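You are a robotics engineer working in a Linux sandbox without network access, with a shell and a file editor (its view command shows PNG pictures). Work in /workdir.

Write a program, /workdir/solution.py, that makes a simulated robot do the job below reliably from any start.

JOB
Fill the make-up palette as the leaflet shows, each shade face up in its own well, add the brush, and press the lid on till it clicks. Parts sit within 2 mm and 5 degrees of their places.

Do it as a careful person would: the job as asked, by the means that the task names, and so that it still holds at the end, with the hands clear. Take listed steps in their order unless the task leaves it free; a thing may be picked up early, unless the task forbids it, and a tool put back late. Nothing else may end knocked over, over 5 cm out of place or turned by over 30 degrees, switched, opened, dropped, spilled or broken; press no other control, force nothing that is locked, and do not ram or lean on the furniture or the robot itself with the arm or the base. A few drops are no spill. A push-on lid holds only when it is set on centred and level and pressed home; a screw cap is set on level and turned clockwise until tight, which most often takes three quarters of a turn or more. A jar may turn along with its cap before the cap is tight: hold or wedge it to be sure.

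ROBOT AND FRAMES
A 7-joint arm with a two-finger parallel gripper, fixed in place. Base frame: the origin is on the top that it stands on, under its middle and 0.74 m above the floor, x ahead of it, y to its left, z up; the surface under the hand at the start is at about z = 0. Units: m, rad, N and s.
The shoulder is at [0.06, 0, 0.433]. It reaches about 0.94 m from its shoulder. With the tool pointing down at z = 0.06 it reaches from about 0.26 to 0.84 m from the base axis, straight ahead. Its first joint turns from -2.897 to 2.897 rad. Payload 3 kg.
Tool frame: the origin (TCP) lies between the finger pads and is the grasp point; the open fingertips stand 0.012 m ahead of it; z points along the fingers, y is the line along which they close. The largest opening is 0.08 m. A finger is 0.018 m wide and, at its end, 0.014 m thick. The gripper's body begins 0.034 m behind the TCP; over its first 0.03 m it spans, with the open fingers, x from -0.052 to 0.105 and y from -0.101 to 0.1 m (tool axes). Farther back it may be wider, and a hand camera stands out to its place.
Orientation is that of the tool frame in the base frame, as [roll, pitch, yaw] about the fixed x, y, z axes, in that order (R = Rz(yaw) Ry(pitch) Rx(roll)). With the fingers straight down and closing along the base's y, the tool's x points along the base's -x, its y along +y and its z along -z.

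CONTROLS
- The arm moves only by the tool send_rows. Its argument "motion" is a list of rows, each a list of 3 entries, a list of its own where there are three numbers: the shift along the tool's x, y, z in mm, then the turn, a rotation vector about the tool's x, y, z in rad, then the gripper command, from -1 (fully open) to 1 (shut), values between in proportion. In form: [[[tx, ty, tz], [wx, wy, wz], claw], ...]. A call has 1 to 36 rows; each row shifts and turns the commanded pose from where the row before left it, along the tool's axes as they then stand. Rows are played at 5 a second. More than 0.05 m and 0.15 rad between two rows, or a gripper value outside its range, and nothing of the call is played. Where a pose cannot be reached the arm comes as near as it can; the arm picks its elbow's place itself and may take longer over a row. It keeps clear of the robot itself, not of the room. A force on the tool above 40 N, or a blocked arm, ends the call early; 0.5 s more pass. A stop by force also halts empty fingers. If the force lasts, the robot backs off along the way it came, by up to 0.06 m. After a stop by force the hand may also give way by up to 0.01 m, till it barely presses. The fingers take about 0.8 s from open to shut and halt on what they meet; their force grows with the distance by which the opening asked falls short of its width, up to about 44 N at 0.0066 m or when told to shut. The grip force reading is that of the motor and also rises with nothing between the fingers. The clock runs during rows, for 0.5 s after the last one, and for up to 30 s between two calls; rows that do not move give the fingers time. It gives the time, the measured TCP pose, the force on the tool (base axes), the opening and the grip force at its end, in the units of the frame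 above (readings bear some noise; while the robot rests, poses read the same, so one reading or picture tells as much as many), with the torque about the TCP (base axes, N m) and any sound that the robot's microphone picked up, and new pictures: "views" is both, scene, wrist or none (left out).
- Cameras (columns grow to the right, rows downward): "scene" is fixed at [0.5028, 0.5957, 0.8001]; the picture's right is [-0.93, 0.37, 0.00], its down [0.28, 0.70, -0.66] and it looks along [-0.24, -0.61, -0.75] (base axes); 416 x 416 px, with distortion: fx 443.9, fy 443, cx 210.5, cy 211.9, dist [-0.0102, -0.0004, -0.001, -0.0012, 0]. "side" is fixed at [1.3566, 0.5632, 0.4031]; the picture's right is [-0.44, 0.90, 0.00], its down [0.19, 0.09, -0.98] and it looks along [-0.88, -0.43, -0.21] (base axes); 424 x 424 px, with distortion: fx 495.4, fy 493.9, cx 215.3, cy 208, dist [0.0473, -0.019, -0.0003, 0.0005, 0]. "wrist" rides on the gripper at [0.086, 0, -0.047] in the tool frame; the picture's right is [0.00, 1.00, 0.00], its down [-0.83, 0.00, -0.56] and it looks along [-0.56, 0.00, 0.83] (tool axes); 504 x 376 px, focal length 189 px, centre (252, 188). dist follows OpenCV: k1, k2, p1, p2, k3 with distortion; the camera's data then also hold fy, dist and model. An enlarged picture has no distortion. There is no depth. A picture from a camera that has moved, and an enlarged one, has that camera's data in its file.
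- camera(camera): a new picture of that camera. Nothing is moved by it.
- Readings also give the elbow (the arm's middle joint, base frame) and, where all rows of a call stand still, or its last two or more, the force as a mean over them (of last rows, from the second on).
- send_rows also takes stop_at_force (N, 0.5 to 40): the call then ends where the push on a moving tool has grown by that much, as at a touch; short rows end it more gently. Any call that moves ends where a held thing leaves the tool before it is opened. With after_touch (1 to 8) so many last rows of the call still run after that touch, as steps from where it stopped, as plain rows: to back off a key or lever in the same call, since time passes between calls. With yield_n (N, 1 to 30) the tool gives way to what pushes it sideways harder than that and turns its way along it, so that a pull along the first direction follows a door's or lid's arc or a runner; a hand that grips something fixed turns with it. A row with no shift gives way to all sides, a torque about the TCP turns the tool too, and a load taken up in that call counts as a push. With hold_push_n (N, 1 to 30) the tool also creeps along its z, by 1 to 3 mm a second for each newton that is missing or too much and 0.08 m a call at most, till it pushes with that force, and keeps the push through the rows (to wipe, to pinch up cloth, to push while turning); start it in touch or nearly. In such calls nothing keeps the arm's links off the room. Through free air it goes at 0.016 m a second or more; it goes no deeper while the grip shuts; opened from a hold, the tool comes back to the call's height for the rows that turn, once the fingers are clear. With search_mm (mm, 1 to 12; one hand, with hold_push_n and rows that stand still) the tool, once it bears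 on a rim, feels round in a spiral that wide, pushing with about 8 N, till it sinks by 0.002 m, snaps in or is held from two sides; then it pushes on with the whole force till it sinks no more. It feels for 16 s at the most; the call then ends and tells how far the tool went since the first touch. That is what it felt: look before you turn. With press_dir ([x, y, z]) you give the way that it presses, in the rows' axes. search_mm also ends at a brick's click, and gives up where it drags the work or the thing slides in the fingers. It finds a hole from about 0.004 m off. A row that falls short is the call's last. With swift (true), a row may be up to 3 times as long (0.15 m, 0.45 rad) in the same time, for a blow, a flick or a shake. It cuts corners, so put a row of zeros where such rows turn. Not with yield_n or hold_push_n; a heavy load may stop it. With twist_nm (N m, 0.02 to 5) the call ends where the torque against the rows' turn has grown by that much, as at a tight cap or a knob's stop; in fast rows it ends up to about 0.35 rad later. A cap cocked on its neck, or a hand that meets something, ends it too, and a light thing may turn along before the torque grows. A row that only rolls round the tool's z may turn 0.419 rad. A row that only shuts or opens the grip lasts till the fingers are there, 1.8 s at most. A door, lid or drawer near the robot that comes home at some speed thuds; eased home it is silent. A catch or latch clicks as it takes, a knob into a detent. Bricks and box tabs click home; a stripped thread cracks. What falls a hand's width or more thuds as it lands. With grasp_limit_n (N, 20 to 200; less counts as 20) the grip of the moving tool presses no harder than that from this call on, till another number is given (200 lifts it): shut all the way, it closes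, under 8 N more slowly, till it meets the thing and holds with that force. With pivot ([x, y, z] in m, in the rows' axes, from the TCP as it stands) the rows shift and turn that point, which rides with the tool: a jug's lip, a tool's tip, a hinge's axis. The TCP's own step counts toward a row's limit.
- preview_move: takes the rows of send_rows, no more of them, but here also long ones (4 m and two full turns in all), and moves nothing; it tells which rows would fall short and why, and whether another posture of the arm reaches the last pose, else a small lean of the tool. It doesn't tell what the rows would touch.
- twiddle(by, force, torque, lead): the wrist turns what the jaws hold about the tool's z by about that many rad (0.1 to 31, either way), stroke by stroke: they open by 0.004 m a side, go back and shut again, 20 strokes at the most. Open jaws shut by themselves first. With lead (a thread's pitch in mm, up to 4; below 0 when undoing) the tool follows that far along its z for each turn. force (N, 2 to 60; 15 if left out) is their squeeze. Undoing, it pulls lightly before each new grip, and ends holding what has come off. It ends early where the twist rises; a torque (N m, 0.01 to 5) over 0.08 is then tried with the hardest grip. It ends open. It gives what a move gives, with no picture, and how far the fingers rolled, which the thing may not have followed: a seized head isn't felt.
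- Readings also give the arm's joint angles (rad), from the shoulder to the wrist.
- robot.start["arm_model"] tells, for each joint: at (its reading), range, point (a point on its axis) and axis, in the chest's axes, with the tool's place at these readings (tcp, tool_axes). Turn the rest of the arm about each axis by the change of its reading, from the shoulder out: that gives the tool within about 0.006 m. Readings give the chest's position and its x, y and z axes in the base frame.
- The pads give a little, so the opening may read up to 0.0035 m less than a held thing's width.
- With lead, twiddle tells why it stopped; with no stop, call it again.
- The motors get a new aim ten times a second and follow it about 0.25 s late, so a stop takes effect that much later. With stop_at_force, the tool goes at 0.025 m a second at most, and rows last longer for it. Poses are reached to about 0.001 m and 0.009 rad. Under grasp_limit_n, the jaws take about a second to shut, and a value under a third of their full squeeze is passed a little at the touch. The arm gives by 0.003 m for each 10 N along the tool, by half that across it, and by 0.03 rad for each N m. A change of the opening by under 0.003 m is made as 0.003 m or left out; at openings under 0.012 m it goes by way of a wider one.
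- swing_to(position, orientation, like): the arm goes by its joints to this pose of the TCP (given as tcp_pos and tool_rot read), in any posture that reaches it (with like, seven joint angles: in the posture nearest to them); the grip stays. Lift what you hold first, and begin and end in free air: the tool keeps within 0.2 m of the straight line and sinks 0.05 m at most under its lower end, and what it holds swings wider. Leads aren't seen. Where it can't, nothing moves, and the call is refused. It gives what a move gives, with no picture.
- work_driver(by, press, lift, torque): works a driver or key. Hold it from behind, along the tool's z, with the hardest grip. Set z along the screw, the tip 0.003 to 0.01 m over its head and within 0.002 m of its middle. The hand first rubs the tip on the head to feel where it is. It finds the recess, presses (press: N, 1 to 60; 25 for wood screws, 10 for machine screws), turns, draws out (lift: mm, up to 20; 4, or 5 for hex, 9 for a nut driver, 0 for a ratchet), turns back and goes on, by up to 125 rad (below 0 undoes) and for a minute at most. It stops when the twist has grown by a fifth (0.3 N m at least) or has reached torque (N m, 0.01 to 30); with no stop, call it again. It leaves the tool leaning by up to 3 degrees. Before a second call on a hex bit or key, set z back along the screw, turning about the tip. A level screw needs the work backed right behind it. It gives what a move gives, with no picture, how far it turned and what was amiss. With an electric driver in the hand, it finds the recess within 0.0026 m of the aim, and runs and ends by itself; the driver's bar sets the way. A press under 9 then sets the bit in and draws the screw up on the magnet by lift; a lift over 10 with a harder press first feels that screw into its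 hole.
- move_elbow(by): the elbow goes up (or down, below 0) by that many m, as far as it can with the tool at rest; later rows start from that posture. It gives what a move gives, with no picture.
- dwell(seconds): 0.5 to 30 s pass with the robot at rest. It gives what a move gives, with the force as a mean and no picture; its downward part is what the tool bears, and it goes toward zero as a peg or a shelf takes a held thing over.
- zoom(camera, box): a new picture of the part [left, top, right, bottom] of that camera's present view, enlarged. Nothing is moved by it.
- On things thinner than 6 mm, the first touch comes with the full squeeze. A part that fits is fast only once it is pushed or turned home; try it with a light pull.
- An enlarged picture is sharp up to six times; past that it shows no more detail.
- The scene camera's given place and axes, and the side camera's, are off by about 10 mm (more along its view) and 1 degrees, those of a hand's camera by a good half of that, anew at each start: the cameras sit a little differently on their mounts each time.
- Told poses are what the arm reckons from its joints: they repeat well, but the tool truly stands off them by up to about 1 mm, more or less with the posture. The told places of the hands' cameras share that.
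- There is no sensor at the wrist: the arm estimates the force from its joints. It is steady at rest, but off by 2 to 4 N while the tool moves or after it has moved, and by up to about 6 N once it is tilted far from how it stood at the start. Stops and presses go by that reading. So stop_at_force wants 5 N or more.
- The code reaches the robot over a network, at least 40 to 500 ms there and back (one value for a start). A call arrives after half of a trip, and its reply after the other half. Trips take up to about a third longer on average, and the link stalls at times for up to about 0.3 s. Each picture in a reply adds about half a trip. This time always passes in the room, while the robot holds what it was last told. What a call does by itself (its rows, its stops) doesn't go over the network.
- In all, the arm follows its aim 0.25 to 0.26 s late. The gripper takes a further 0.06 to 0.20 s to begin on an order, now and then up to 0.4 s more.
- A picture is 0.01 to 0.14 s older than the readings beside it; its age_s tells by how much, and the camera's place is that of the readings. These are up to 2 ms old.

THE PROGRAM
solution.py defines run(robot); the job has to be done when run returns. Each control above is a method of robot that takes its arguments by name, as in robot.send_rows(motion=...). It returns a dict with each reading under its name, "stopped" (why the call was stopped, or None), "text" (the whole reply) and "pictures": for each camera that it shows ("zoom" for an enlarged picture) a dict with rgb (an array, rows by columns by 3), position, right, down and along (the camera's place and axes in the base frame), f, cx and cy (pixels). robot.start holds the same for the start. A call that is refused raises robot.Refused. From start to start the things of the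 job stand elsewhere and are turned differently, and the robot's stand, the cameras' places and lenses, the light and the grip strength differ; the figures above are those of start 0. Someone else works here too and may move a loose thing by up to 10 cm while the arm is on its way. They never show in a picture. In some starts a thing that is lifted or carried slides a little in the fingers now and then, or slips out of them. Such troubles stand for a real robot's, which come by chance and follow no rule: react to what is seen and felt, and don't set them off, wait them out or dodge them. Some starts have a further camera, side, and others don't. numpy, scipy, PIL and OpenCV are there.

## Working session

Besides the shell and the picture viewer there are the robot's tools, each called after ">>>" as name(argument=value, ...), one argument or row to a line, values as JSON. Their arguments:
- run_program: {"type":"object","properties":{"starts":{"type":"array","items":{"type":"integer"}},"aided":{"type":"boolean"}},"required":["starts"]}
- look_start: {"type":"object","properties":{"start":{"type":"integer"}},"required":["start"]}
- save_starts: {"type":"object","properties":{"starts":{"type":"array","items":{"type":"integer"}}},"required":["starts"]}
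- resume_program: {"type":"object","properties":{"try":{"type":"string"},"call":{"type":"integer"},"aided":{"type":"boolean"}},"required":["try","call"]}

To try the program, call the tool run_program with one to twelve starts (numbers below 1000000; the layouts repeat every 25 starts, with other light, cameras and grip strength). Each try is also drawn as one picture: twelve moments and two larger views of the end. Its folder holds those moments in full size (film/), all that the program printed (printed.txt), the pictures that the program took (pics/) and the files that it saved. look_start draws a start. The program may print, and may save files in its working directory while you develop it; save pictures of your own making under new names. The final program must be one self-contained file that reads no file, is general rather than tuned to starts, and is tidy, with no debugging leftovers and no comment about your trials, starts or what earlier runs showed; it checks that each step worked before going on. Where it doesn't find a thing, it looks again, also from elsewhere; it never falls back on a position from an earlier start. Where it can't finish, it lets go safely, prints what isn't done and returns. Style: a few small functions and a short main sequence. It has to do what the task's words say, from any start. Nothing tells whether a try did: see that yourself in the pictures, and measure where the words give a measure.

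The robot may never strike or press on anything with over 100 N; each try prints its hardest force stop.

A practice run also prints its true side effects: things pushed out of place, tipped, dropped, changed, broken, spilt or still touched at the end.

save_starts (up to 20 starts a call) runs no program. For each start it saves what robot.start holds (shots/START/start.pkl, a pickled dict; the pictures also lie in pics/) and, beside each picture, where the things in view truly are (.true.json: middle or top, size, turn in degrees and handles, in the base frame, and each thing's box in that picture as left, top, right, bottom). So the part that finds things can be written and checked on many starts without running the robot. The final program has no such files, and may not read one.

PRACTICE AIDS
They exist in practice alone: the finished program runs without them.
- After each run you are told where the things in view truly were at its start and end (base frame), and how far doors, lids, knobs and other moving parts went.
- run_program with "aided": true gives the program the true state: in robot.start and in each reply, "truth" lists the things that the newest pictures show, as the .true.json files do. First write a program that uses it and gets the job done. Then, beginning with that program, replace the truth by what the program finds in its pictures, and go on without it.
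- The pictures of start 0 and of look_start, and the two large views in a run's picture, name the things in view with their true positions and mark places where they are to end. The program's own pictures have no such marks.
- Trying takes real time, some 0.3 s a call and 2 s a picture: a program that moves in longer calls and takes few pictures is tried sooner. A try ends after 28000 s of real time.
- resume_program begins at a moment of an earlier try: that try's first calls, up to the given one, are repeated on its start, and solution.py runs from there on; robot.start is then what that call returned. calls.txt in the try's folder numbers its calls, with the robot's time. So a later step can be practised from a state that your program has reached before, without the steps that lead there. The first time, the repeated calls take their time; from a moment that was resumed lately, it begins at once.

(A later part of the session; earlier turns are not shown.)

>>> run_program(
  starts=[114,115,116,117,118,119,120,121,123,112,108,128],
)

```text
start 114: the program ran to its end; ended at 1656 s after 852 calls; force stops 0; side effects: none; picture: runs/031_start114/film.png
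truly, at the start (base frame, m): white eyeshadow pan middle [0.391, -0.107, 0.005], turned 99.0 degrees; gold eyeshadow pan middle [0.473, -0.423, 0.024], turned -17.0 degrees; orange eyeshadow pan middle [0.449, -0.107, 0.006], turned -35.0 degrees; pink eyeshadow pan middle [0.54, -0.318, 0.024], turned 64.0 degrees; purple eyeshadow pan middle [0.609, -0.149, 0.024], turned -7.0 degrees; brown eyeshadow pan middle [0.526, -0.117, 0.006], turned -178.0 degrees; teal eyeshadow pan middle [0.515, -0.184, 0.024], turned -49.0 degrees; blue eyeshadow pan middle [0.497, -0.252, 0.024], turned -107.0 degrees; black eyeshadow pan middle [0.558, -0.371, 0.024], turned -62.0 degrees; berry blusher pan middle [0.03, -0.191, 0.023], turned 178.0 degrees; peach blusher pan middle [0.11, -0.191, 0.023], turned -179.0 degrees; small eyeshadow brush middle [0.352, -0.422, 0.024], turned -119.0 degrees; clear palette lid middle [0.057, -0.396, 0.036], turned 180.0 degrees; empty palette case middle [0.3, -0.266, 0.025], turned 180.0 degrees; palette work board middle [0.3, -0.306, 0.013], turned 180.0 degrees; palette leaflet middle [0.3, -0.591, 0.133], turned 180.0 degrees
truly, at the end (base frame, m): white eyeshadow pan middle [0.384, -0.309, 0.033], turned 20.0 degrees; gold eyeshadow pan middle [0.341, -0.309, 0.033], turned -120.0 degrees; orange eyeshadow pan middle [0.296, -0.309, 0.033], turned -109.0 degrees; pink eyeshadow pan middle [0.384, -0.265, 0.033], turned 91.0 degrees; purple eyeshadow pan middle [0.341, -0.265, 0.033], turned 5.0 degrees; brown eyeshadow pan middle [0.296, -0.265, 0.033], turned 59.0 degrees; teal eyeshadow pan middle [0.385, -0.221, 0.033], turned -29.0 degrees; blue eyeshadow pan middle [0.341, -0.221, 0.033], turned -84.0 degrees; black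 eyeshadow pan middle [0.297, -0.222, 0.033], turned -24.0 degrees; berry blusher pan middle [0.245, -0.298, 0.032], turned -90.0 degrees; peach blusher pan middle [0.244, -0.232, 0.032], turned -90.0 degrees; small eyeshadow brush middle [0.202, -0.266, 0.033], turned -90.0 degrees; clear palette lid middle [0.3, -0.265, 0.044], turned 180.0 degrees; empty palette case middle [0.3, -0.265, 0.025], turned 180.0 degrees; palette work board middle [0.3, -0.306, 0.013], turned 180.0 degrees; palette leaflet middle [0.3, -0.591, 0.133], turned 180.0 degrees
gold: it was no longer where it had been seen
berry: the arm was stopped on its way (stopped in row 3: the held thing left the tool; the commanded pose is now the measured one)
berry: it slipped out of the fingers
berry: the hand met something on its way down
berry: it slipped out of the fingers
berry: the hand met something on its way down
peach: it did not go into its place
peach: it did not go into its place
peach: it did not go into its place
peach: it did not go into its place
The palette is filled and its lid has clicked on.

start 115: the program ran to its end; ended at 748 s after 480 calls; force stops 0; side effects: none; picture: runs/031_start115/film.png
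truly, at the start (base frame, m): white eyeshadow pan middle [0.087, 0.593, 0.006], turned -129.0 degrees; gold eyeshadow pan middle [0.431, 0.49, 0.024], turned -167.0 degrees; orange eyeshadow pan middle [0.202, 0.644, 0.024], turned -19.0 degrees; pink eyeshadow pan middle [0.449, 0.669, 0.024], turned 153.0 degrees; purple eyeshadow pan middle [0.118, 0.654, 0.006], turned 21.0 degrees; brown eyeshadow pan middle [0.147, 0.513, 0.024], turned 84.0 degrees; teal eyeshadow pan middle [0.254, 0.778, 0.014], turned -144.0 degrees; blue eyeshadow pan middle [0.127, 0.71, 0.015], turned 134.0 degrees; black eyeshadow pan middle [0.41, 0.747, 0.024], turned 97.0 degrees; berry blusher pan middle [0.191, 0.13, 0.023], turned -92.0 degrees; peach blusher pan middle [0.191, 0.21, 0.023], turned -89.0 degrees; small eyeshadow brush middle [0.38, 0.584, 0.024], turned 128.0 degrees; clear palette lid middle [0.396, 0.157, 0.036], turned -90.0 degrees; empty palette case middle [0.266, 0.4, 0.025], turned -90.0 degrees; palette work board middle [0.306, 0.4, 0.013], turned -90.0 degrees
truly, at the end (base frame, m): white eyeshadow pan middle [0.31, 0.485, 0.033], turned -149.0 degrees; gold eyeshadow pan middle [0.309, 0.441, 0.033], turned -172.0 degrees; orange eyeshadow pan middle [0.31, 0.397, 0.033], turned -37.0 degrees; pink eyeshadow pan middle [0.266, 0.485, 0.033], turned -105.0 degrees; purple eyeshadow pan middle [0.265, 0.442, 0.033], turned -29.0 degrees; brown eyeshadow pan middle [0.266, 0.397, 0.033], turned 84.0 degrees; teal eyeshadow pan middle [0.222, 0.485, 0.033], turned -66.0 degrees; blue eyeshadow pan middle [0.222, 0.442, 0.033], turned 100.0 degrees; black eyeshadow pan middle [0.222, 0.397, 0.033], turned 150.0 degrees; berry blusher pan middle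 [0.299, 0.345, 0.032], turned 0.0 degrees; peach blusher pan middle [0.233, 0.345, 0.032], turned 179.0 degrees; small eyeshadow brush middle [0.266, 0.303, 0.033], turned 0.0 degrees; clear palette lid middle [0.266, 0.4, 0.044], turned -90.0 degrees; empty palette case middle [0.266, 0.4, 0.025], turned -90.0 degrees; palette work board middle [0.306, 0.4, 0.013], turned -90.0 degrees; palette leaflet middle [0.591, 0.4, 0.133], turned -90.0 degrees
brown: it did not go into its place
The palette is filled and its lid has clicked on.

start 116: the program ran to its end; ended at 601 s after 382 calls; force stops 0; side effects: none; picture: runs/031_start116/film.png
truly, at the start (base frame, m): white eyeshadow pan middle [0.663, -0.162, 0.024], turned -118.0 degrees; gold eyeshadow pan middle [0.183, -0.406, 0.024], turned 41.0 degrees; orange eyeshadow pan middle [0.623, -0.242, 0.024], turned -157.0 degrees; pink eyeshadow pan middle [0.532, -0.312, 0.024], turned 114.0 degrees; purple eyeshadow pan middle [0.518, -0.137, 0.024], turned -141.0 degrees; brown eyeshadow pan middle [0.578, -0.103, 0.006], turned 64.0 degrees; teal eyeshadow pan middle [0.42, -0.094, 0.006], turned 127.0 degrees; blue eyeshadow pan middle [0.629, -0.104, 0.006], turned -85.0 degrees; black eyeshadow pan middle [0.602, -0.392, 0.024], turned 95.0 degrees; berry blusher pan middle [0.03, -0.191, 0.023], turned 178.0 degrees; peach blusher pan middle [0.11, -0.191, 0.023], turned -179.0 degrees; small eyeshadow brush middle [0.49, -0.397, 0.024], turned -170.0 degrees; clear palette lid middle [-0.008, -0.436, 0.033], turned 87.0 degrees; empty palette case middle [0.3, -0.266, 0.025], turned 180.0 degrees; palette work board middle [0.3, -0.306, 0.013], turned 180.0 degrees
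truly, at the end (base frame, m): white eyeshadow pan middle [0.385, -0.311, 0.033], turned -143.0 degrees; gold eyeshadow pan middle [0.34, -0.311, 0.033], turned 71.0 degrees; orange eyeshadow pan middle [0.296, -0.311, 0.033], turned 170.0 degrees; pink eyeshadow pan middle [0.384, -0.268, 0.033], turned 141.0 degrees; purple eyeshadow pan middle [0.34, -0.267, 0.033], turned -130.0 degrees; brown eyeshadow pan middle [0.296, -0.267, 0.033], turned -31.0 degrees; teal eyeshadow pan middle [0.384, -0.223, 0.033], turned 131.0 degrees; blue eyeshadow pan middle [0.34, -0.223, 0.033], turned -110.0 degrees; black eyeshadow pan middle [0.296, -0.223, 0.033], turned 130.0 degrees; berry blusher pan middle [0.245, -0.299, 0.032], turned -90.0 degrees; peach blusher pan middle [0.245, -0.234, 0.032], turned -90.0 degrees; small eyeshadow brush middle [0.203, -0.268, 0.033], turned -90.0 degrees; clear palette lid middle [0.299, -0.267, 0.044], turned -180.0 degrees; empty palette case middle [0.299, -0.267, 0.025], turned 180.0 degrees; palette work board middle [0.3, -0.306, 0.013], turned 180.0 degrees; palette leaflet middle [0.3, -0.591, 0.133], turned 180.0 degrees
brown: it did not go into its place
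The palette is filled and its lid has clicked on.

start 117: the program ran to its end; ended at 764 s after 466 calls; force stops 0; side effects: none; picture: runs/031_start117/film.png
truly, at the start (base frame, m): white eyeshadow pan middle [0.28, 0.102, 0.015], turned -20.0 degrees; gold eyeshadow pan middle [0.489, -0.067, 0.024], turned -175.0 degrees; orange eyeshadow pan middle [0.321, 0.142, 0.015], turned 142.0 degrees; pink eyeshadow pan middle [0.535, 0.106, 0.024], turned -148.0 degrees; purple eyeshadow pan middle [0.328, 0.052, 0.024], turned 28.0 degrees; brown eyeshadow pan middle [0.443, 0.132, 0.024], turned -46.0 degrees; teal eyeshadow pan middle [0.369, 0.223, 0.005], turned -162.0 degrees; blue eyeshadow pan middle [0.187, 0.05, 0.006], turned -50.0 degrees; black eyeshadow pan middle [0.552, -0.019, 0.024], turned 51.0 degrees; berry blusher pan middle [0.015, -0.255, 0.023], turned -137.0 degrees; peach blusher pan middle [0.071, -0.199, 0.023], turned -134.0 degrees; small eyeshadow brush middle [0.4, -0.218, 0.024], turned -149.0 degrees; clear palette lid middle [0.114, -0.395, 0.036], turned -134.0 degrees; purple pyjama shorts middle [0.654, 0.316, 0.034], its own corners (two of the hem, then the upper outer ends) [[0.63, 0.355, 0.001], [0.544, 0.257, 0.001], [0.619, 0.184, 0.006], [0.742, 0.271, 0.002]], the middle of its top edge [0.615, 0.248, 0.001], 18% lying open; empty palette case middle [0.259, -0.117, 0.025], turned -135.0 degrees; palette work board middle [0.287, -0.146, 0.013], turned -135.0 degrees
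truly, at the end (base frame, m): white eyeshadow pan middle [0.35, -0.09, 0.033], turned -90.0 degrees; gold eyeshadow pan middle [0.319, -0.121, 0.033], turned 175.0 degrees; orange eyeshadow pan middle [0.288, -0.152, 0.033], turned 61.0 degrees; pink eyeshadow pan middle [0.319, -0.059, 0.033], turned 155.0 degrees; purple eyeshadow pan middle [0.288, -0.089, 0.033], turned -32.0 degrees; brown eyeshadow pan middle [0.257, -0.121, 0.033], turned -128.0 degrees; teal eyeshadow pan middle [0.288, -0.027, 0.033], turned -15.0 degrees; blue eyeshadow pan middle [0.257, -0.059, 0.033], turned -60.0 degrees; black eyeshadow pan middle [0.226, -0.09, 0.033], turned -3.0 degrees; berry blusher pan middle [0.244, -0.18, 0.032], turned -45.0 degrees; peach blusher pan middle [0.197, -0.134, 0.032], turned -45.0 degrees; small eyeshadow brush middle [0.19, -0.187, 0.033], turned -45.0 degrees; clear palette lid middle [0.259, -0.118, 0.044], turned -135.0 degrees; empty palette case middle [0.259, -0.118, 0.025], turned -135.0 degrees; palette work board middle [0.287, -0.146, 0.013], turned -135.0 degrees; palette leaflet middle [0.489, -0.347, 0.133], turned -135.0 degrees
blue: the hand met something on its way down
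berry: there was no way to its place
The palette is filled and its lid has clicked on.

start 118: the program ran to its end; ended at 828 s after 414 calls; force stops 0; side effects: none; picture: runs/031_start118/film.png
truly, at the start (base frame, m): white eyeshadow pan middle [0.139, 0.502, 0.024], turned 179.0 degrees; gold eyeshadow pan middle [0.416, 0.621, 0.024], turned 115.0 degrees; orange eyeshadow pan middle [0.164, 0.777, 0.014], turned 103.0 degrees; pink eyeshadow pan middle [0.363, 0.752, 0.024], turned 128.0 degrees; purple eyeshadow pan middle [0.203, 0.574, 0.024], turned 52.0 degrees; brown eyeshadow pan middle [0.151, 0.568, 0.024], turned -98.0 degrees; teal eyeshadow pan middle [0.112, 0.685, 0.006], turned -10.0 degrees; blue eyeshadow pan middle [0.23, 0.71, 0.024], turned -75.0 degrees; black eyeshadow pan middle [0.421, 0.731, 0.024], turned 145.0 degrees; berry blusher pan middle [0.191, 0.13, 0.023], turned -92.0 degrees; peach blusher pan middle [0.089, 0.44, 0.005], turned 87.0 degrees; small eyeshadow brush middle [0.414, 0.537, 0.024], turned 37.0 degrees; clear palette lid middle [0.396, 0.157, 0.036], turned -90.0 degrees; empty palette case middle [0.266, 0.4, 0.025], turned -90.0 degrees; palette work board middle [0.306, 0.4, 0.013], turned -90.0 degrees
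truly, at the end (base frame, m): white eyeshadow pan middle [0.31, 0.486, 0.033], turned 158.0 degrees; gold eyeshadow pan middle [0.31, 0.441, 0.033], turned 123.0 degrees; orange eyeshadow pan middle [0.31, 0.398, 0.033], turned 114.0 degrees; pink eyeshadow pan middle [0.267, 0.485, 0.033], turned 177.0 degrees; purple eyeshadow pan middle [0.266, 0.441, 0.033], turned 52.0 degrees; brown eyeshadow pan middle [0.266, 0.397, 0.033], turned -97.0 degrees; teal eyeshadow pan middle [0.223, 0.485, 0.033], turned -47.0 degrees; blue eyeshadow pan middle [0.222, 0.441, 0.033], turned -70.0 degrees; black eyeshadow pan middle [0.222, 0.398, 0.033], turned -156.0 degrees; berry blusher pan middle [0.299, 0.346, 0.032], turned 1.0 degrees; peach blusher pan middle [0.233, 0.346, 0.032], turned 0.0 degrees; small eyeshadow brush middle [0.267, 0.304, 0.033], turned 0.0 degrees; clear palette lid middle [0.266, 0.401, 0.044], turned -90.0 degrees; empty palette case middle [0.266, 0.401, 0.025], turned -90.0 degrees; palette work board middle [0.306, 0.4, 0.013], turned -90.0 degrees; palette leaflet middle [0.592, 0.366, 0.133], turned -90.0 degrees
The palette is filled and its lid has clicked on.

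start 119: the program ran to its end; ended at 913 s after 533 calls; force stops 0; side effects: none; picture: runs/031_start119/film.png
truly, at the start (base frame, m): white eyeshadow pan middle [0.271, 0.422, 0.024], turned 174.0 degrees; gold eyeshadow pan middle [0.449, 0.303, 0.024], turned -1.0 degrees; orange eyeshadow pan middle [0.102, 0.23, 0.006], turned 155.0 degrees; pink eyeshadow pan middle [0.387, 0.418, 0.024], turned 64.0 degrees; purple eyeshadow pan middle [0.237, 0.351, 0.024], turned 20.0 degrees; brown eyeshadow pan middle [0.209, 0.504, 0.005], turned -173.0 degrees; teal eyeshadow pan middle [0.096, 0.394, 0.006], turned 58.0 degrees; blue eyeshadow pan middle [0.165, 0.331, 0.024], turned -116.0 degrees; black eyeshadow pan middle [0.376, 0.351, 0.024], turned 10.0 degrees; berry blusher pan middle [0.191, -0.17, 0.023], turned -92.0 degrees; peach blusher pan middle [0.191, -0.09, 0.023], turned -89.0 degrees; small eyeshadow brush middle [0.294, 0.308, 0.024], turned -82.0 degrees; clear palette lid middle [0.396, -0.143, 0.036], turned -90.0 degrees; palette leaflet middle [0.595, 0.104, 0.133], turned -90.0 degrees; palette work board middle [0.306, 0.1, 0.013], turned -90.0 degrees
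truly, at the end (base frame, m): white eyeshadow pan middle [0.311, 0.186, 0.033], turned 145.0 degrees; gold eyeshadow pan middle [0.31, 0.141, 0.033], turned 30.0 degrees; orange eyeshadow pan middle [0.311, 0.098, 0.033], turned 139.0 degrees; pink eyeshadow pan middle [0.267, 0.186, 0.033], turned 20.0 degrees; purple eyeshadow pan middle [0.267, 0.142, 0.033], turned 37.0 degrees; brown eyeshadow pan middle [0.267, 0.097, 0.033], turned 100.0 degrees; teal eyeshadow pan middle [0.223, 0.186, 0.033], turned 93.0 degrees; blue eyeshadow pan middle [0.223, 0.141, 0.033], turned 147.0 degrees; black eyeshadow pan middle [0.223, 0.098, 0.033], turned -64.0 degrees; berry blusher pan middle [0.3, 0.046, 0.032], turned 90.0 degrees; peach blusher pan middle [0.234, 0.046, 0.032], turned -90.0 degrees; small eyeshadow brush middle [0.268, 0.004, 0.033], turned 0.0 degrees; clear palette lid middle [0.267, 0.101, 0.044], turned -90.0 degrees; empty palette case middle [0.267, 0.101, 0.025], turned -90.0 degrees; palette work board middle [0.306, 0.1, 0.013], turned -90.0 degrees; palette leaflet middle [0.595, 0.104, 0.133], turned -90.0 degrees
peach: it was no longer where it had been seen
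The palette is filled and its lid has clicked on.

start 120: the program ran to its end; ended at 789 s after 439 calls; force stops 0; side effects: none; picture: runs/031_start120/film.png
truly, at the start (base frame, m): white eyeshadow pan middle [0.774, -0.23, 0.015], turned -18.0 degrees; gold eyeshadow pan middle [0.5, -0.398, 0.024], turned -63.0 degrees; orange eyeshadow pan middle [0.749, -0.168, 0.024], turned 129.0 degrees; pink eyeshadow pan middle [0.739, -0.334, 0.024], turned -22.0 degrees; purple eyeshadow pan middle [0.631, -0.107, 0.006], turned -84.0 degrees; brown eyeshadow pan middle [0.617, -0.237, 0.024], turned -115.0 degrees; teal eyeshadow pan middle [0.445, -0.113, 0.006], turned -18.0 degrees; blue eyeshadow pan middle [0.684, -0.125, 0.014], turned -32.0 degrees; black eyeshadow pan middle [0.715, -0.386, 0.024], turned 93.0 degrees; berry blusher pan middle [0.13, -0.191, 0.023], turned 178.0 degrees; peach blusher pan middle [0.21, -0.191, 0.023], turned -179.0 degrees; small eyeshadow brush middle [0.342, -0.424, 0.024], turned 119.0 degrees; clear palette lid middle [0.157, -0.396, 0.036], turned 180.0 degrees
truly, at the end (base frame, m): white eyeshadow pan middle [0.484, -0.31, 0.033], turned 20.0 degrees; gold eyeshadow pan middle [0.44, -0.31, 0.033], turned -60.0 degrees; orange eyeshadow pan middle [0.396, -0.31, 0.033], turned 107.0 degrees; pink eyeshadow pan middle [0.484, -0.267, 0.033], turned -4.0 degrees; purple eyeshadow pan middle [0.44, -0.267, 0.033], turned -115.0 degrees; brown eyeshadow pan middle [0.397, -0.266, 0.033], turned -100.0 degrees; teal eyeshadow pan middle [0.484, -0.222, 0.033], turned -54.0 degrees; blue eyeshadow pan middle [0.44, -0.222, 0.033], turned -94.0 degrees; black eyeshadow pan middle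 [0.396, -0.222, 0.033], turned 121.0 degrees; berry blusher pan middle [0.344, -0.299, 0.032], turned -90.0 degrees; peach blusher pan middle [0.344, -0.233, 0.032], turned -180.0 degrees; small eyeshadow brush middle [0.302, -0.266, 0.033], turned -90.0 degrees; clear palette lid middle [0.399, -0.266, 0.044], turned 180.0 degrees; empty palette case middle [0.399, -0.266, 0.025], turned 180.0 degrees; palette work board middle [0.4, -0.306, 0.013], turned -180.0 degrees; palette leaflet middle [0.415, -0.596, 0.133], turned -179.0 degrees
orange: the fingers did not close on it as they should
lid: it did not click
The palette is filled and its lid has clicked on.

start 121: the program ran to its end; ended at 740 s after 473 calls; force stops 0; side effects: none; picture: runs/031_start121/film.png
truly, at the start (base frame, m): white eyeshadow pan middle [0.726, -0.089, 0.006], turned 6.0 degrees; gold eyeshadow pan middle [0.563, -0.462, 0.024], turned -111.0 degrees; orange eyeshadow pan middle [0.467, -0.096, 0.005], turned -82.0 degrees; pink eyeshadow pan middle [0.759, -0.347, 0.024], turned -30.0 degrees; purple eyeshadow pan middle [0.388, -0.14, 0.024], turned -123.0 degrees; brown eyeshadow pan middle [0.614, -0.21, 0.024], turned 11.0 degrees; teal eyeshadow pan middle [0.518, -0.124, 0.014], turned -82.0 degrees; blue eyeshadow pan middle [0.602, -0.086, 0.006], turned 25.0 degrees; black eyeshadow pan middle [0.644, -0.378, 0.024], turned -116.0 degrees; berry blusher pan middle [0.13, -0.191, 0.023], turned 178.0 degrees; peach blusher pan middle [0.21, -0.191, 0.023], turned -179.0 degrees; small eyeshadow brush middle [0.541, -0.387, 0.024], turned -24.0 degrees; clear palette lid middle [0.122, -0.345, 0.036], turned 21.0 degrees; palette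 leaflet middle [0.403, -0.6, 0.133], turned 180.0 degrees; empty palette case middle [0.4, -0.266, 0.025], turned 180.0 degrees; palette work board middle [0.4, -0.306, 0.013], turned 180.0 degrees
truly, at the end (base frame, m): white eyeshadow pan middle [0.485, -0.31, 0.033], turned -16.0 degrees; gold eyeshadow pan middle [0.441, -0.31, 0.033], turned -35.0 degrees; orange eyeshadow pan middle [0.397, -0.311, 0.033], turned -150.0 degrees; pink eyeshadow pan middle [0.486, -0.267, 0.033], turned 28.0 degrees; purple eyeshadow pan middle [0.441, -0.266, 0.033], turned -108.0 degrees; brown eyeshadow pan middle [0.398, -0.266, 0.033], turned 29.0 degrees; teal eyeshadow pan middle [0.486, -0.222, 0.033], turned -134.0 degrees; blue eyeshadow pan middle [0.441, -0.222, 0.033], turned 33.0 degrees; black eyeshadow pan middle [0.397, -0.222, 0.033], turned -91.0 degrees; berry blusher pan middle [0.345, -0.3, 0.032], turned -90.0 degrees; peach blusher pan middle [0.345, -0.234, 0.032], turned -90.0 degrees; small eyeshadow brush middle [0.303, -0.267, 0.033], turned -90.0 degrees; clear palette lid middle [0.4, -0.267, 0.044], turned 0.0 degrees; empty palette case middle [0.4, -0.267, 0.025], turned -180.0 degrees; palette work board middle [0.4, -0.306, 0.013], turned 180.0 degrees; palette leaflet middle [0.403, -0.6, 0.133], turned 180.0 degrees
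white: it slipped out of the fingers
brush: the arm was stopped on its way (stopped in row 3: the held thing left the tool; the commanded pose is now the measured one)
The palette is filled and its lid has clicked on.

start 123: the program ran to its end; ended at 799 s after 434 calls; force stops 0; side effects: none; picture: runs/031_start123/film.png
truly, at the start (base frame, m): white eyeshadow pan middle [0.401, 0.154, 0.024], turned -3.0 degrees; gold eyeshadow pan middle [0.45, -0.061, 0.024], turned -21.0 degrees; orange eyeshadow pan middle [0.33, 0.163, 0.006], turned 38.0 degrees; pink eyeshadow pan middle [0.576, 0.019, 0.024], turned 158.0 degrees; purple eyeshadow pan middle [0.369, 0.089, 0.024], turned 71.0 degrees; brown eyeshadow pan middle [0.305, 0.049, 0.024], turned 99.0 degrees; teal eyeshadow pan middle [0.456, 0.23, 0.006], turned 151.0 degrees; blue eyeshadow pan middle [0.461, 0.078, 0.024], turned -23.0 degrees; black eyeshadow pan middle [0.54, 0.147, 0.006], turned -28.0 degrees; berry blusher pan middle [0.015, -0.255, 0.023], turned -137.0 degrees; peach blusher pan middle [0.071, -0.199, 0.023], turned -134.0 degrees; small eyeshadow brush middle [0.382, -0.243, 0.024], turned -143.0 degrees; clear palette lid middle [0.118, -0.43, 0.036], turned 39.0 degrees; purple pyjama shorts middle [0.654, 0.316, 0.034], its own corners (two of the hem, then the upper outer ends) [[0.63, 0.355, 0.001], [0.544, 0.257, 0.001], [0.619, 0.184, 0.006], [0.742, 0.271, 0.002]], the middle of its top edge [0.615, 0.248, 0.001], 18% lying open
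truly, at the end (base frame, m): white eyeshadow pan middle [0.349, -0.088, 0.033], turned -48.0 degrees; gold eyeshadow pan middle [0.318, -0.12, 0.033], turned -33.0 degrees; orange eyeshadow pan middle [0.288, -0.151, 0.033], turned -74.0 degrees; pink eyeshadow pan middle [0.318, -0.057, 0.033], turned 121.0 degrees; purple eyeshadow pan middle [0.287, -0.089, 0.033], turned 15.0 degrees; brown eyeshadow pan middle [0.257, -0.12, 0.033], turned 23.0 degrees; teal eyeshadow pan middle [0.287, -0.026, 0.033], turned 93.0 degrees; blue eyeshadow pan middle [0.256, -0.058, 0.033], turned -99.0 degrees; black eyeshadow pan middle [0.224, -0.089, 0.033], turned -96.0 degrees; berry blusher pan middle [0.243, -0.18, 0.032], turned -45.0 degrees; peach blusher pan middle [0.196, -0.134, 0.032], turned -45.0 degrees; small eyeshadow brush middle [0.19, -0.186, 0.033], turned -45.0 degrees; clear palette lid middle [0.259, -0.118, 0.044], turned 45.0 degrees; empty palette case middle [0.259, -0.118, 0.025], turned -135.0 degrees; palette work board middle [0.287, -0.146, 0.013], turned -135.0 degrees; palette leaflet middle [0.506, -0.343, 0.133], turned -135.0 degrees
The palette is filled and its lid has clicked on.

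start 112: the program ran to its end; ended at 891 s after 543 calls; force stops 0; side effects: none; picture: runs/031_start112/film.png
truly, at the start (base frame, m): white eyeshadow pan middle [0.179, 0.776, 0.014], turned -169.0 degrees; gold eyeshadow pan middle [0.309, 0.583, 0.024], turned -178.0 degrees; orange eyeshadow pan middle [0.186, 0.697, 0.024], turned -61.0 degrees; pink eyeshadow pan middle [0.302, 0.716, 0.024], turned -173.0 degrees; purple eyeshadow pan middle [0.252, 0.731, 0.024], turned 5.0 degrees; brown eyeshadow pan middle [0.092, 0.659, 0.006], turned 81.0 degrees; teal eyeshadow pan middle [0.176, 0.623, 0.024], turned -1.0 degrees; blue eyeshadow pan middle [0.101, 0.501, 0.006], turned -19.0 degrees; black eyeshadow pan middle [0.432, 0.644, 0.024], turned -39.0 degrees; berry blusher pan middle [0.13, 0.44, 0.021], turned -113.0 degrees; peach blusher pan middle [0.246, 0.026, 0.018], turned 0.0 degrees; small eyeshadow brush middle [0.444, 0.448, 0.024], turned -112.0 degrees; clear palette lid middle [0.396, 0.157, 0.036], turned -90.0 degrees; empty palette case middle [0.266, 0.4, 0.025], turned -90.0 degrees; palette work board middle [0.306, 0.4, 0.013], turned -90.0 degrees; palette leaflet middle [0.591, 0.4, 0.133], turned -90.0 degrees
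truly, at the end (base frame, m): white eyeshadow pan middle [0.309, 0.485, 0.033], turned -6.0 degrees; gold eyeshadow pan middle [0.31, 0.44, 0.033], turned 180.0 degrees; orange eyeshadow pan middle [0.309, 0.396, 0.033], turned -89.0 degrees; pink eyeshadow pan middle [0.266, 0.485, 0.033], turned -163.0 degrees; purple eyeshadow pan middle [0.266, 0.441, 0.033], turned 18.0 degrees; brown eyeshadow pan middle [0.265, 0.397, 0.033], turned 80.0 degrees; teal eyeshadow pan middle [0.222, 0.484, 0.033], turned 4.0 degrees; blue eyeshadow pan middle [0.222, 0.44, 0.033], turned -38.0 degrees; black eyeshadow pan middle [0.222, 0.396, 0.033], turned -27.0 degrees; berry blusher pan middle [0.299, 0.345, 0.032], turned 180.0 degrees; peach blusher pan middle [0.233, 0.344, 0.032], turned 0.0 degrees; small eyeshadow brush middle [0.267, 0.303, 0.033], turned 0.0 degrees; clear palette lid middle [0.266, 0.399, 0.044], turned -90.0 degrees; empty palette case middle [0.266, 0.399, 0.025], turned -90.0 degrees; palette work board middle [0.306, 0.4, 0.013], turned -90.0 degrees; palette leaflet middle [0.591, 0.4, 0.133], turned -90.0 degrees
peach: it slipped out of the fingers
lid: it did not go into its place
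lid: it did not go into its place
The palette is filled and its lid has clicked on.

start 108: the program ran to its end; ended at 575 s after 390 calls; force stops 0; side effects: none; picture: runs/031_start108/film.png
truly, at the start (base frame, m): white eyeshadow pan middle [0.488, 0.334, 0.006], turned -91.0 degrees; gold eyeshadow pan middle [0.561, 0.05, 0.024], turned 167.0 degrees; orange eyeshadow pan middle [0.46, 0.144, 0.024], turned 42.0 degrees; pink eyeshadow pan middle [0.652, 0.021, 0.024], turned 45.0 degrees; purple eyeshadow pan middle [0.552, 0.268, 0.024], turned 9.0 degrees; brown eyeshadow pan middle [0.442, 0.292, 0.006], turned -3.0 degrees; teal eyeshadow pan middle [0.316, 0.122, 0.024], turned -104.0 degrees; blue eyeshadow pan middle [0.338, 0.177, 0.006], turned 175.0 degrees; black eyeshadow pan middle [0.562, 0.152, 0.024], turned 8.0 degrees; berry blusher pan middle [0.12, -0.255, 0.023], turned -41.0 degrees; peach blusher pan middle [0.178, -0.093, 0.023], turned -134.0 degrees; small eyeshadow brush middle [0.542, -0.063, 0.024], turned -65.0 degrees; clear palette lid middle [0.285, -0.275, 0.036], turned -135.0 degrees; palette leaflet middle [0.595, -0.241, 0.133], turned -135.0 degrees; palette work board middle [0.393, -0.039, 0.013], turned -135.0 degrees; empty palette case middle [0.365, -0.011, 0.025], turned -135.0 degrees
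truly, at the end (base frame, m): white eyeshadow pan middle [0.457, 0.017, 0.033], turned -166.0 degrees; gold eyeshadow pan middle [0.425, -0.014, 0.033], turned 164.0 degrees; orange eyeshadow pan middle [0.395, -0.045, 0.033], turned 14.0 degrees; pink eyeshadow pan middle [0.425, 0.047, 0.033], turned 31.0 degrees; purple eyeshadow pan middle [0.394, 0.016, 0.033], turned 21.0 degrees; brown eyeshadow pan middle [0.363, -0.014, 0.033], turned -113.0 degrees; teal eyeshadow pan middle [0.394, 0.079, 0.033], turned -90.0 degrees; blue eyeshadow pan middle [0.363, 0.048, 0.033], turned 129.0 degrees; black eyeshadow pan middle [0.332, 0.017, 0.033], turned 31.0 degrees; berry blusher pan middle [0.349, -0.075, 0.032], turned 45.0 degrees; peach blusher pan middle [0.303, -0.028, 0.032], turned 135.0 degrees; small eyeshadow brush middle [0.296, -0.082, 0.033], turned -45.0 degrees; clear palette lid middle [0.365, -0.012, 0.044], turned -135.0 degrees; empty palette case middle [0.365, -0.012, 0.025], turned -135.0 degrees; palette work board middle [0.393, -0.039, 0.013], turned -135.0 degrees; palette leaflet middle [0.595, -0.241, 0.133], turned -135.0 degrees
peach: it did not go into its place
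The palette is filled and its lid has clicked on.

start 128: the program ran to its end; ended at 684 s after 416 calls; force stops 0; side effects: none; picture: runs/031_start128/film.png
truly, at the start (base frame, m): white eyeshadow pan middle [0.35, 0.104, 0.024], turned 141.0 degrees; gold eyeshadow pan middle [0.506, -0.114, 0.024], turned -66.0 degrees; orange eyeshadow pan middle [0.228, 0.102, 0.006], turned -166.0 degrees; pink eyeshadow pan middle [0.61, 0.079, 0.024], turned -46.0 degrees; purple eyeshadow pan middle [0.488, 0.234, 0.024], turned -159.0 degrees; brown eyeshadow pan middle [0.546, 0.17, 0.024], turned 21.0 degrees; teal eyeshadow pan middle [0.351, 0.192, 0.006], turned 112.0 degrees; blue eyeshadow pan middle [0.428, 0.212, 0.024], turned -128.0 degrees; black eyeshadow pan middle [0.579, -0.041, 0.024], turned -89.0 degrees; berry blusher pan middle [0.05, -0.22, 0.023], turned -137.0 degrees; peach blusher pan middle [0.107, -0.163, 0.023], turned -134.0 degrees; small eyeshadow brush middle [0.433, 0.043, 0.024], turned 41.0 degrees; clear palette lid middle [0.214, -0.346, 0.036], turned -135.0 degrees; palette leaflet middle [0.53, -0.309, 0.133], turned -136.0 degrees; palette work board middle [0.322, -0.11, 0.013], turned -135.0 degrees; empty palette case middle [0.294, -0.082, 0.025], turned -135.0 degrees
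truly, at the end (base frame, m): white eyeshadow pan middle [0.387, -0.053, 0.033], turned 116.0 degrees; gold eyeshadow pan middle [0.354, -0.084, 0.033], turned -42.0 degrees; orange eyeshadow pan middle [0.324, -0.115, 0.033], turned 39.0 degrees; pink eyeshadow pan middle [0.356, -0.022, 0.033], turned -95.0 degrees; purple eyeshadow pan middle [0.324, -0.053, 0.033], turned 136.0 degrees; brown eyeshadow pan middle [0.293, -0.084, 0.033], turned -35.0 degrees; teal eyeshadow pan middle [0.324, 0.008, 0.033], turned 72.0 degrees; blue eyeshadow pan middle [0.293, -0.022, 0.033], turned 145.0 degrees; black eyeshadow pan middle [0.262, -0.053, 0.033], turned -173.0 degrees; berry blusher pan middle [0.279, -0.145, 0.032], turned -45.0 degrees; peach blusher pan middle [0.232, -0.098, 0.032], turned -135.0 degrees; small eyeshadow brush middle [0.226, -0.151, 0.033], turned -45.0 degrees; clear palette lid middle [0.295, -0.082, 0.044], turned -135.0 degrees; empty palette case middle [0.295, -0.082, 0.025], turned -135.0 degrees; palette work board middle [0.322, -0.11, 0.013], turned -135.0 degrees; palette leaflet middle [0.53, -0.309, 0.133], turned -136.0 degrees
gold: the fingers did not close on it as they should
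peach: there was no way to its place
The palette is filled and its lid has clicked on.
```

```bash
cd /workdir && ls && wc -l src/*.py solution.py && ls runs | tail -15 && cat build.sh tmp/ed.py tmp/lg.sh tmp/ins.sh
```

```text
__pycache__
build.sh
log.txt
pics
runs
shots
solution.py
src
start0
tmp
   397 src/a_core.py
   112 src/b_vision.py
   127 src/c_parts.py
   205 src/d_room.py
    58 src/dev.py
    87 src/e_case.py
   201 src/f_find.py
   167 src/g_plan.py
   287 src/h_steps.py
    94 src/z_main.py
  1735 solution.py
  3470 total
028_start103
029_start103
030_start47
031_start108
031_start112
031_start114
031_start115
031_start116
031_start117
031_start118
031_start119
031_start120
031_start121
031_start123
031_start128
#!/bin/bash
# build.sh [main]  -> dev solution.py
cd /workdir; cat src/[a-y]_*.py src/dev.py ${1:-src/z_main.py} > solution.py; python3 -m py_compile solution.py && wc -l solution.py
def sub(f,a,b,n=1):
    f='/workdir/src/'+f; s=open(f).read(); assert s.count(a)>=1,(f,a); open(f,'w').write(s.replace(a,b) if n==0 else s.replace(a,b,n))
A,B,C,D,E,F,G,H,Z='a_core.py b_vision.py c_parts.py d_room.py e_case.py f_find.py g_plan.py h_steps.py z_main.py'.split()
#!/bin/bash
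# lg.sh run -> the notable lines
for d in runs/$1*; do echo "#### $d $(tail -400 $d/log.txt | grep '\[pic' | tail -1)"; grep -n "TROUBLE\| ! \|^ *down" $d/log.txt | cut -c1-130; done
#!/bin/bash
for d in runs/$1*; do echo "## $d"; awk '/^==/{n=$2} /slide/{h=$(NF)} /^   in \[/{print n, "slide", h, $0} /TROUBLE| ! |preview|no clear/{print}' $d/log.txt | sed 's/the force on the tool changed by as much as was asked.*tool got/touch/' | cut -c1-${2:-130} | uniq | head -${3:-40}; done
```

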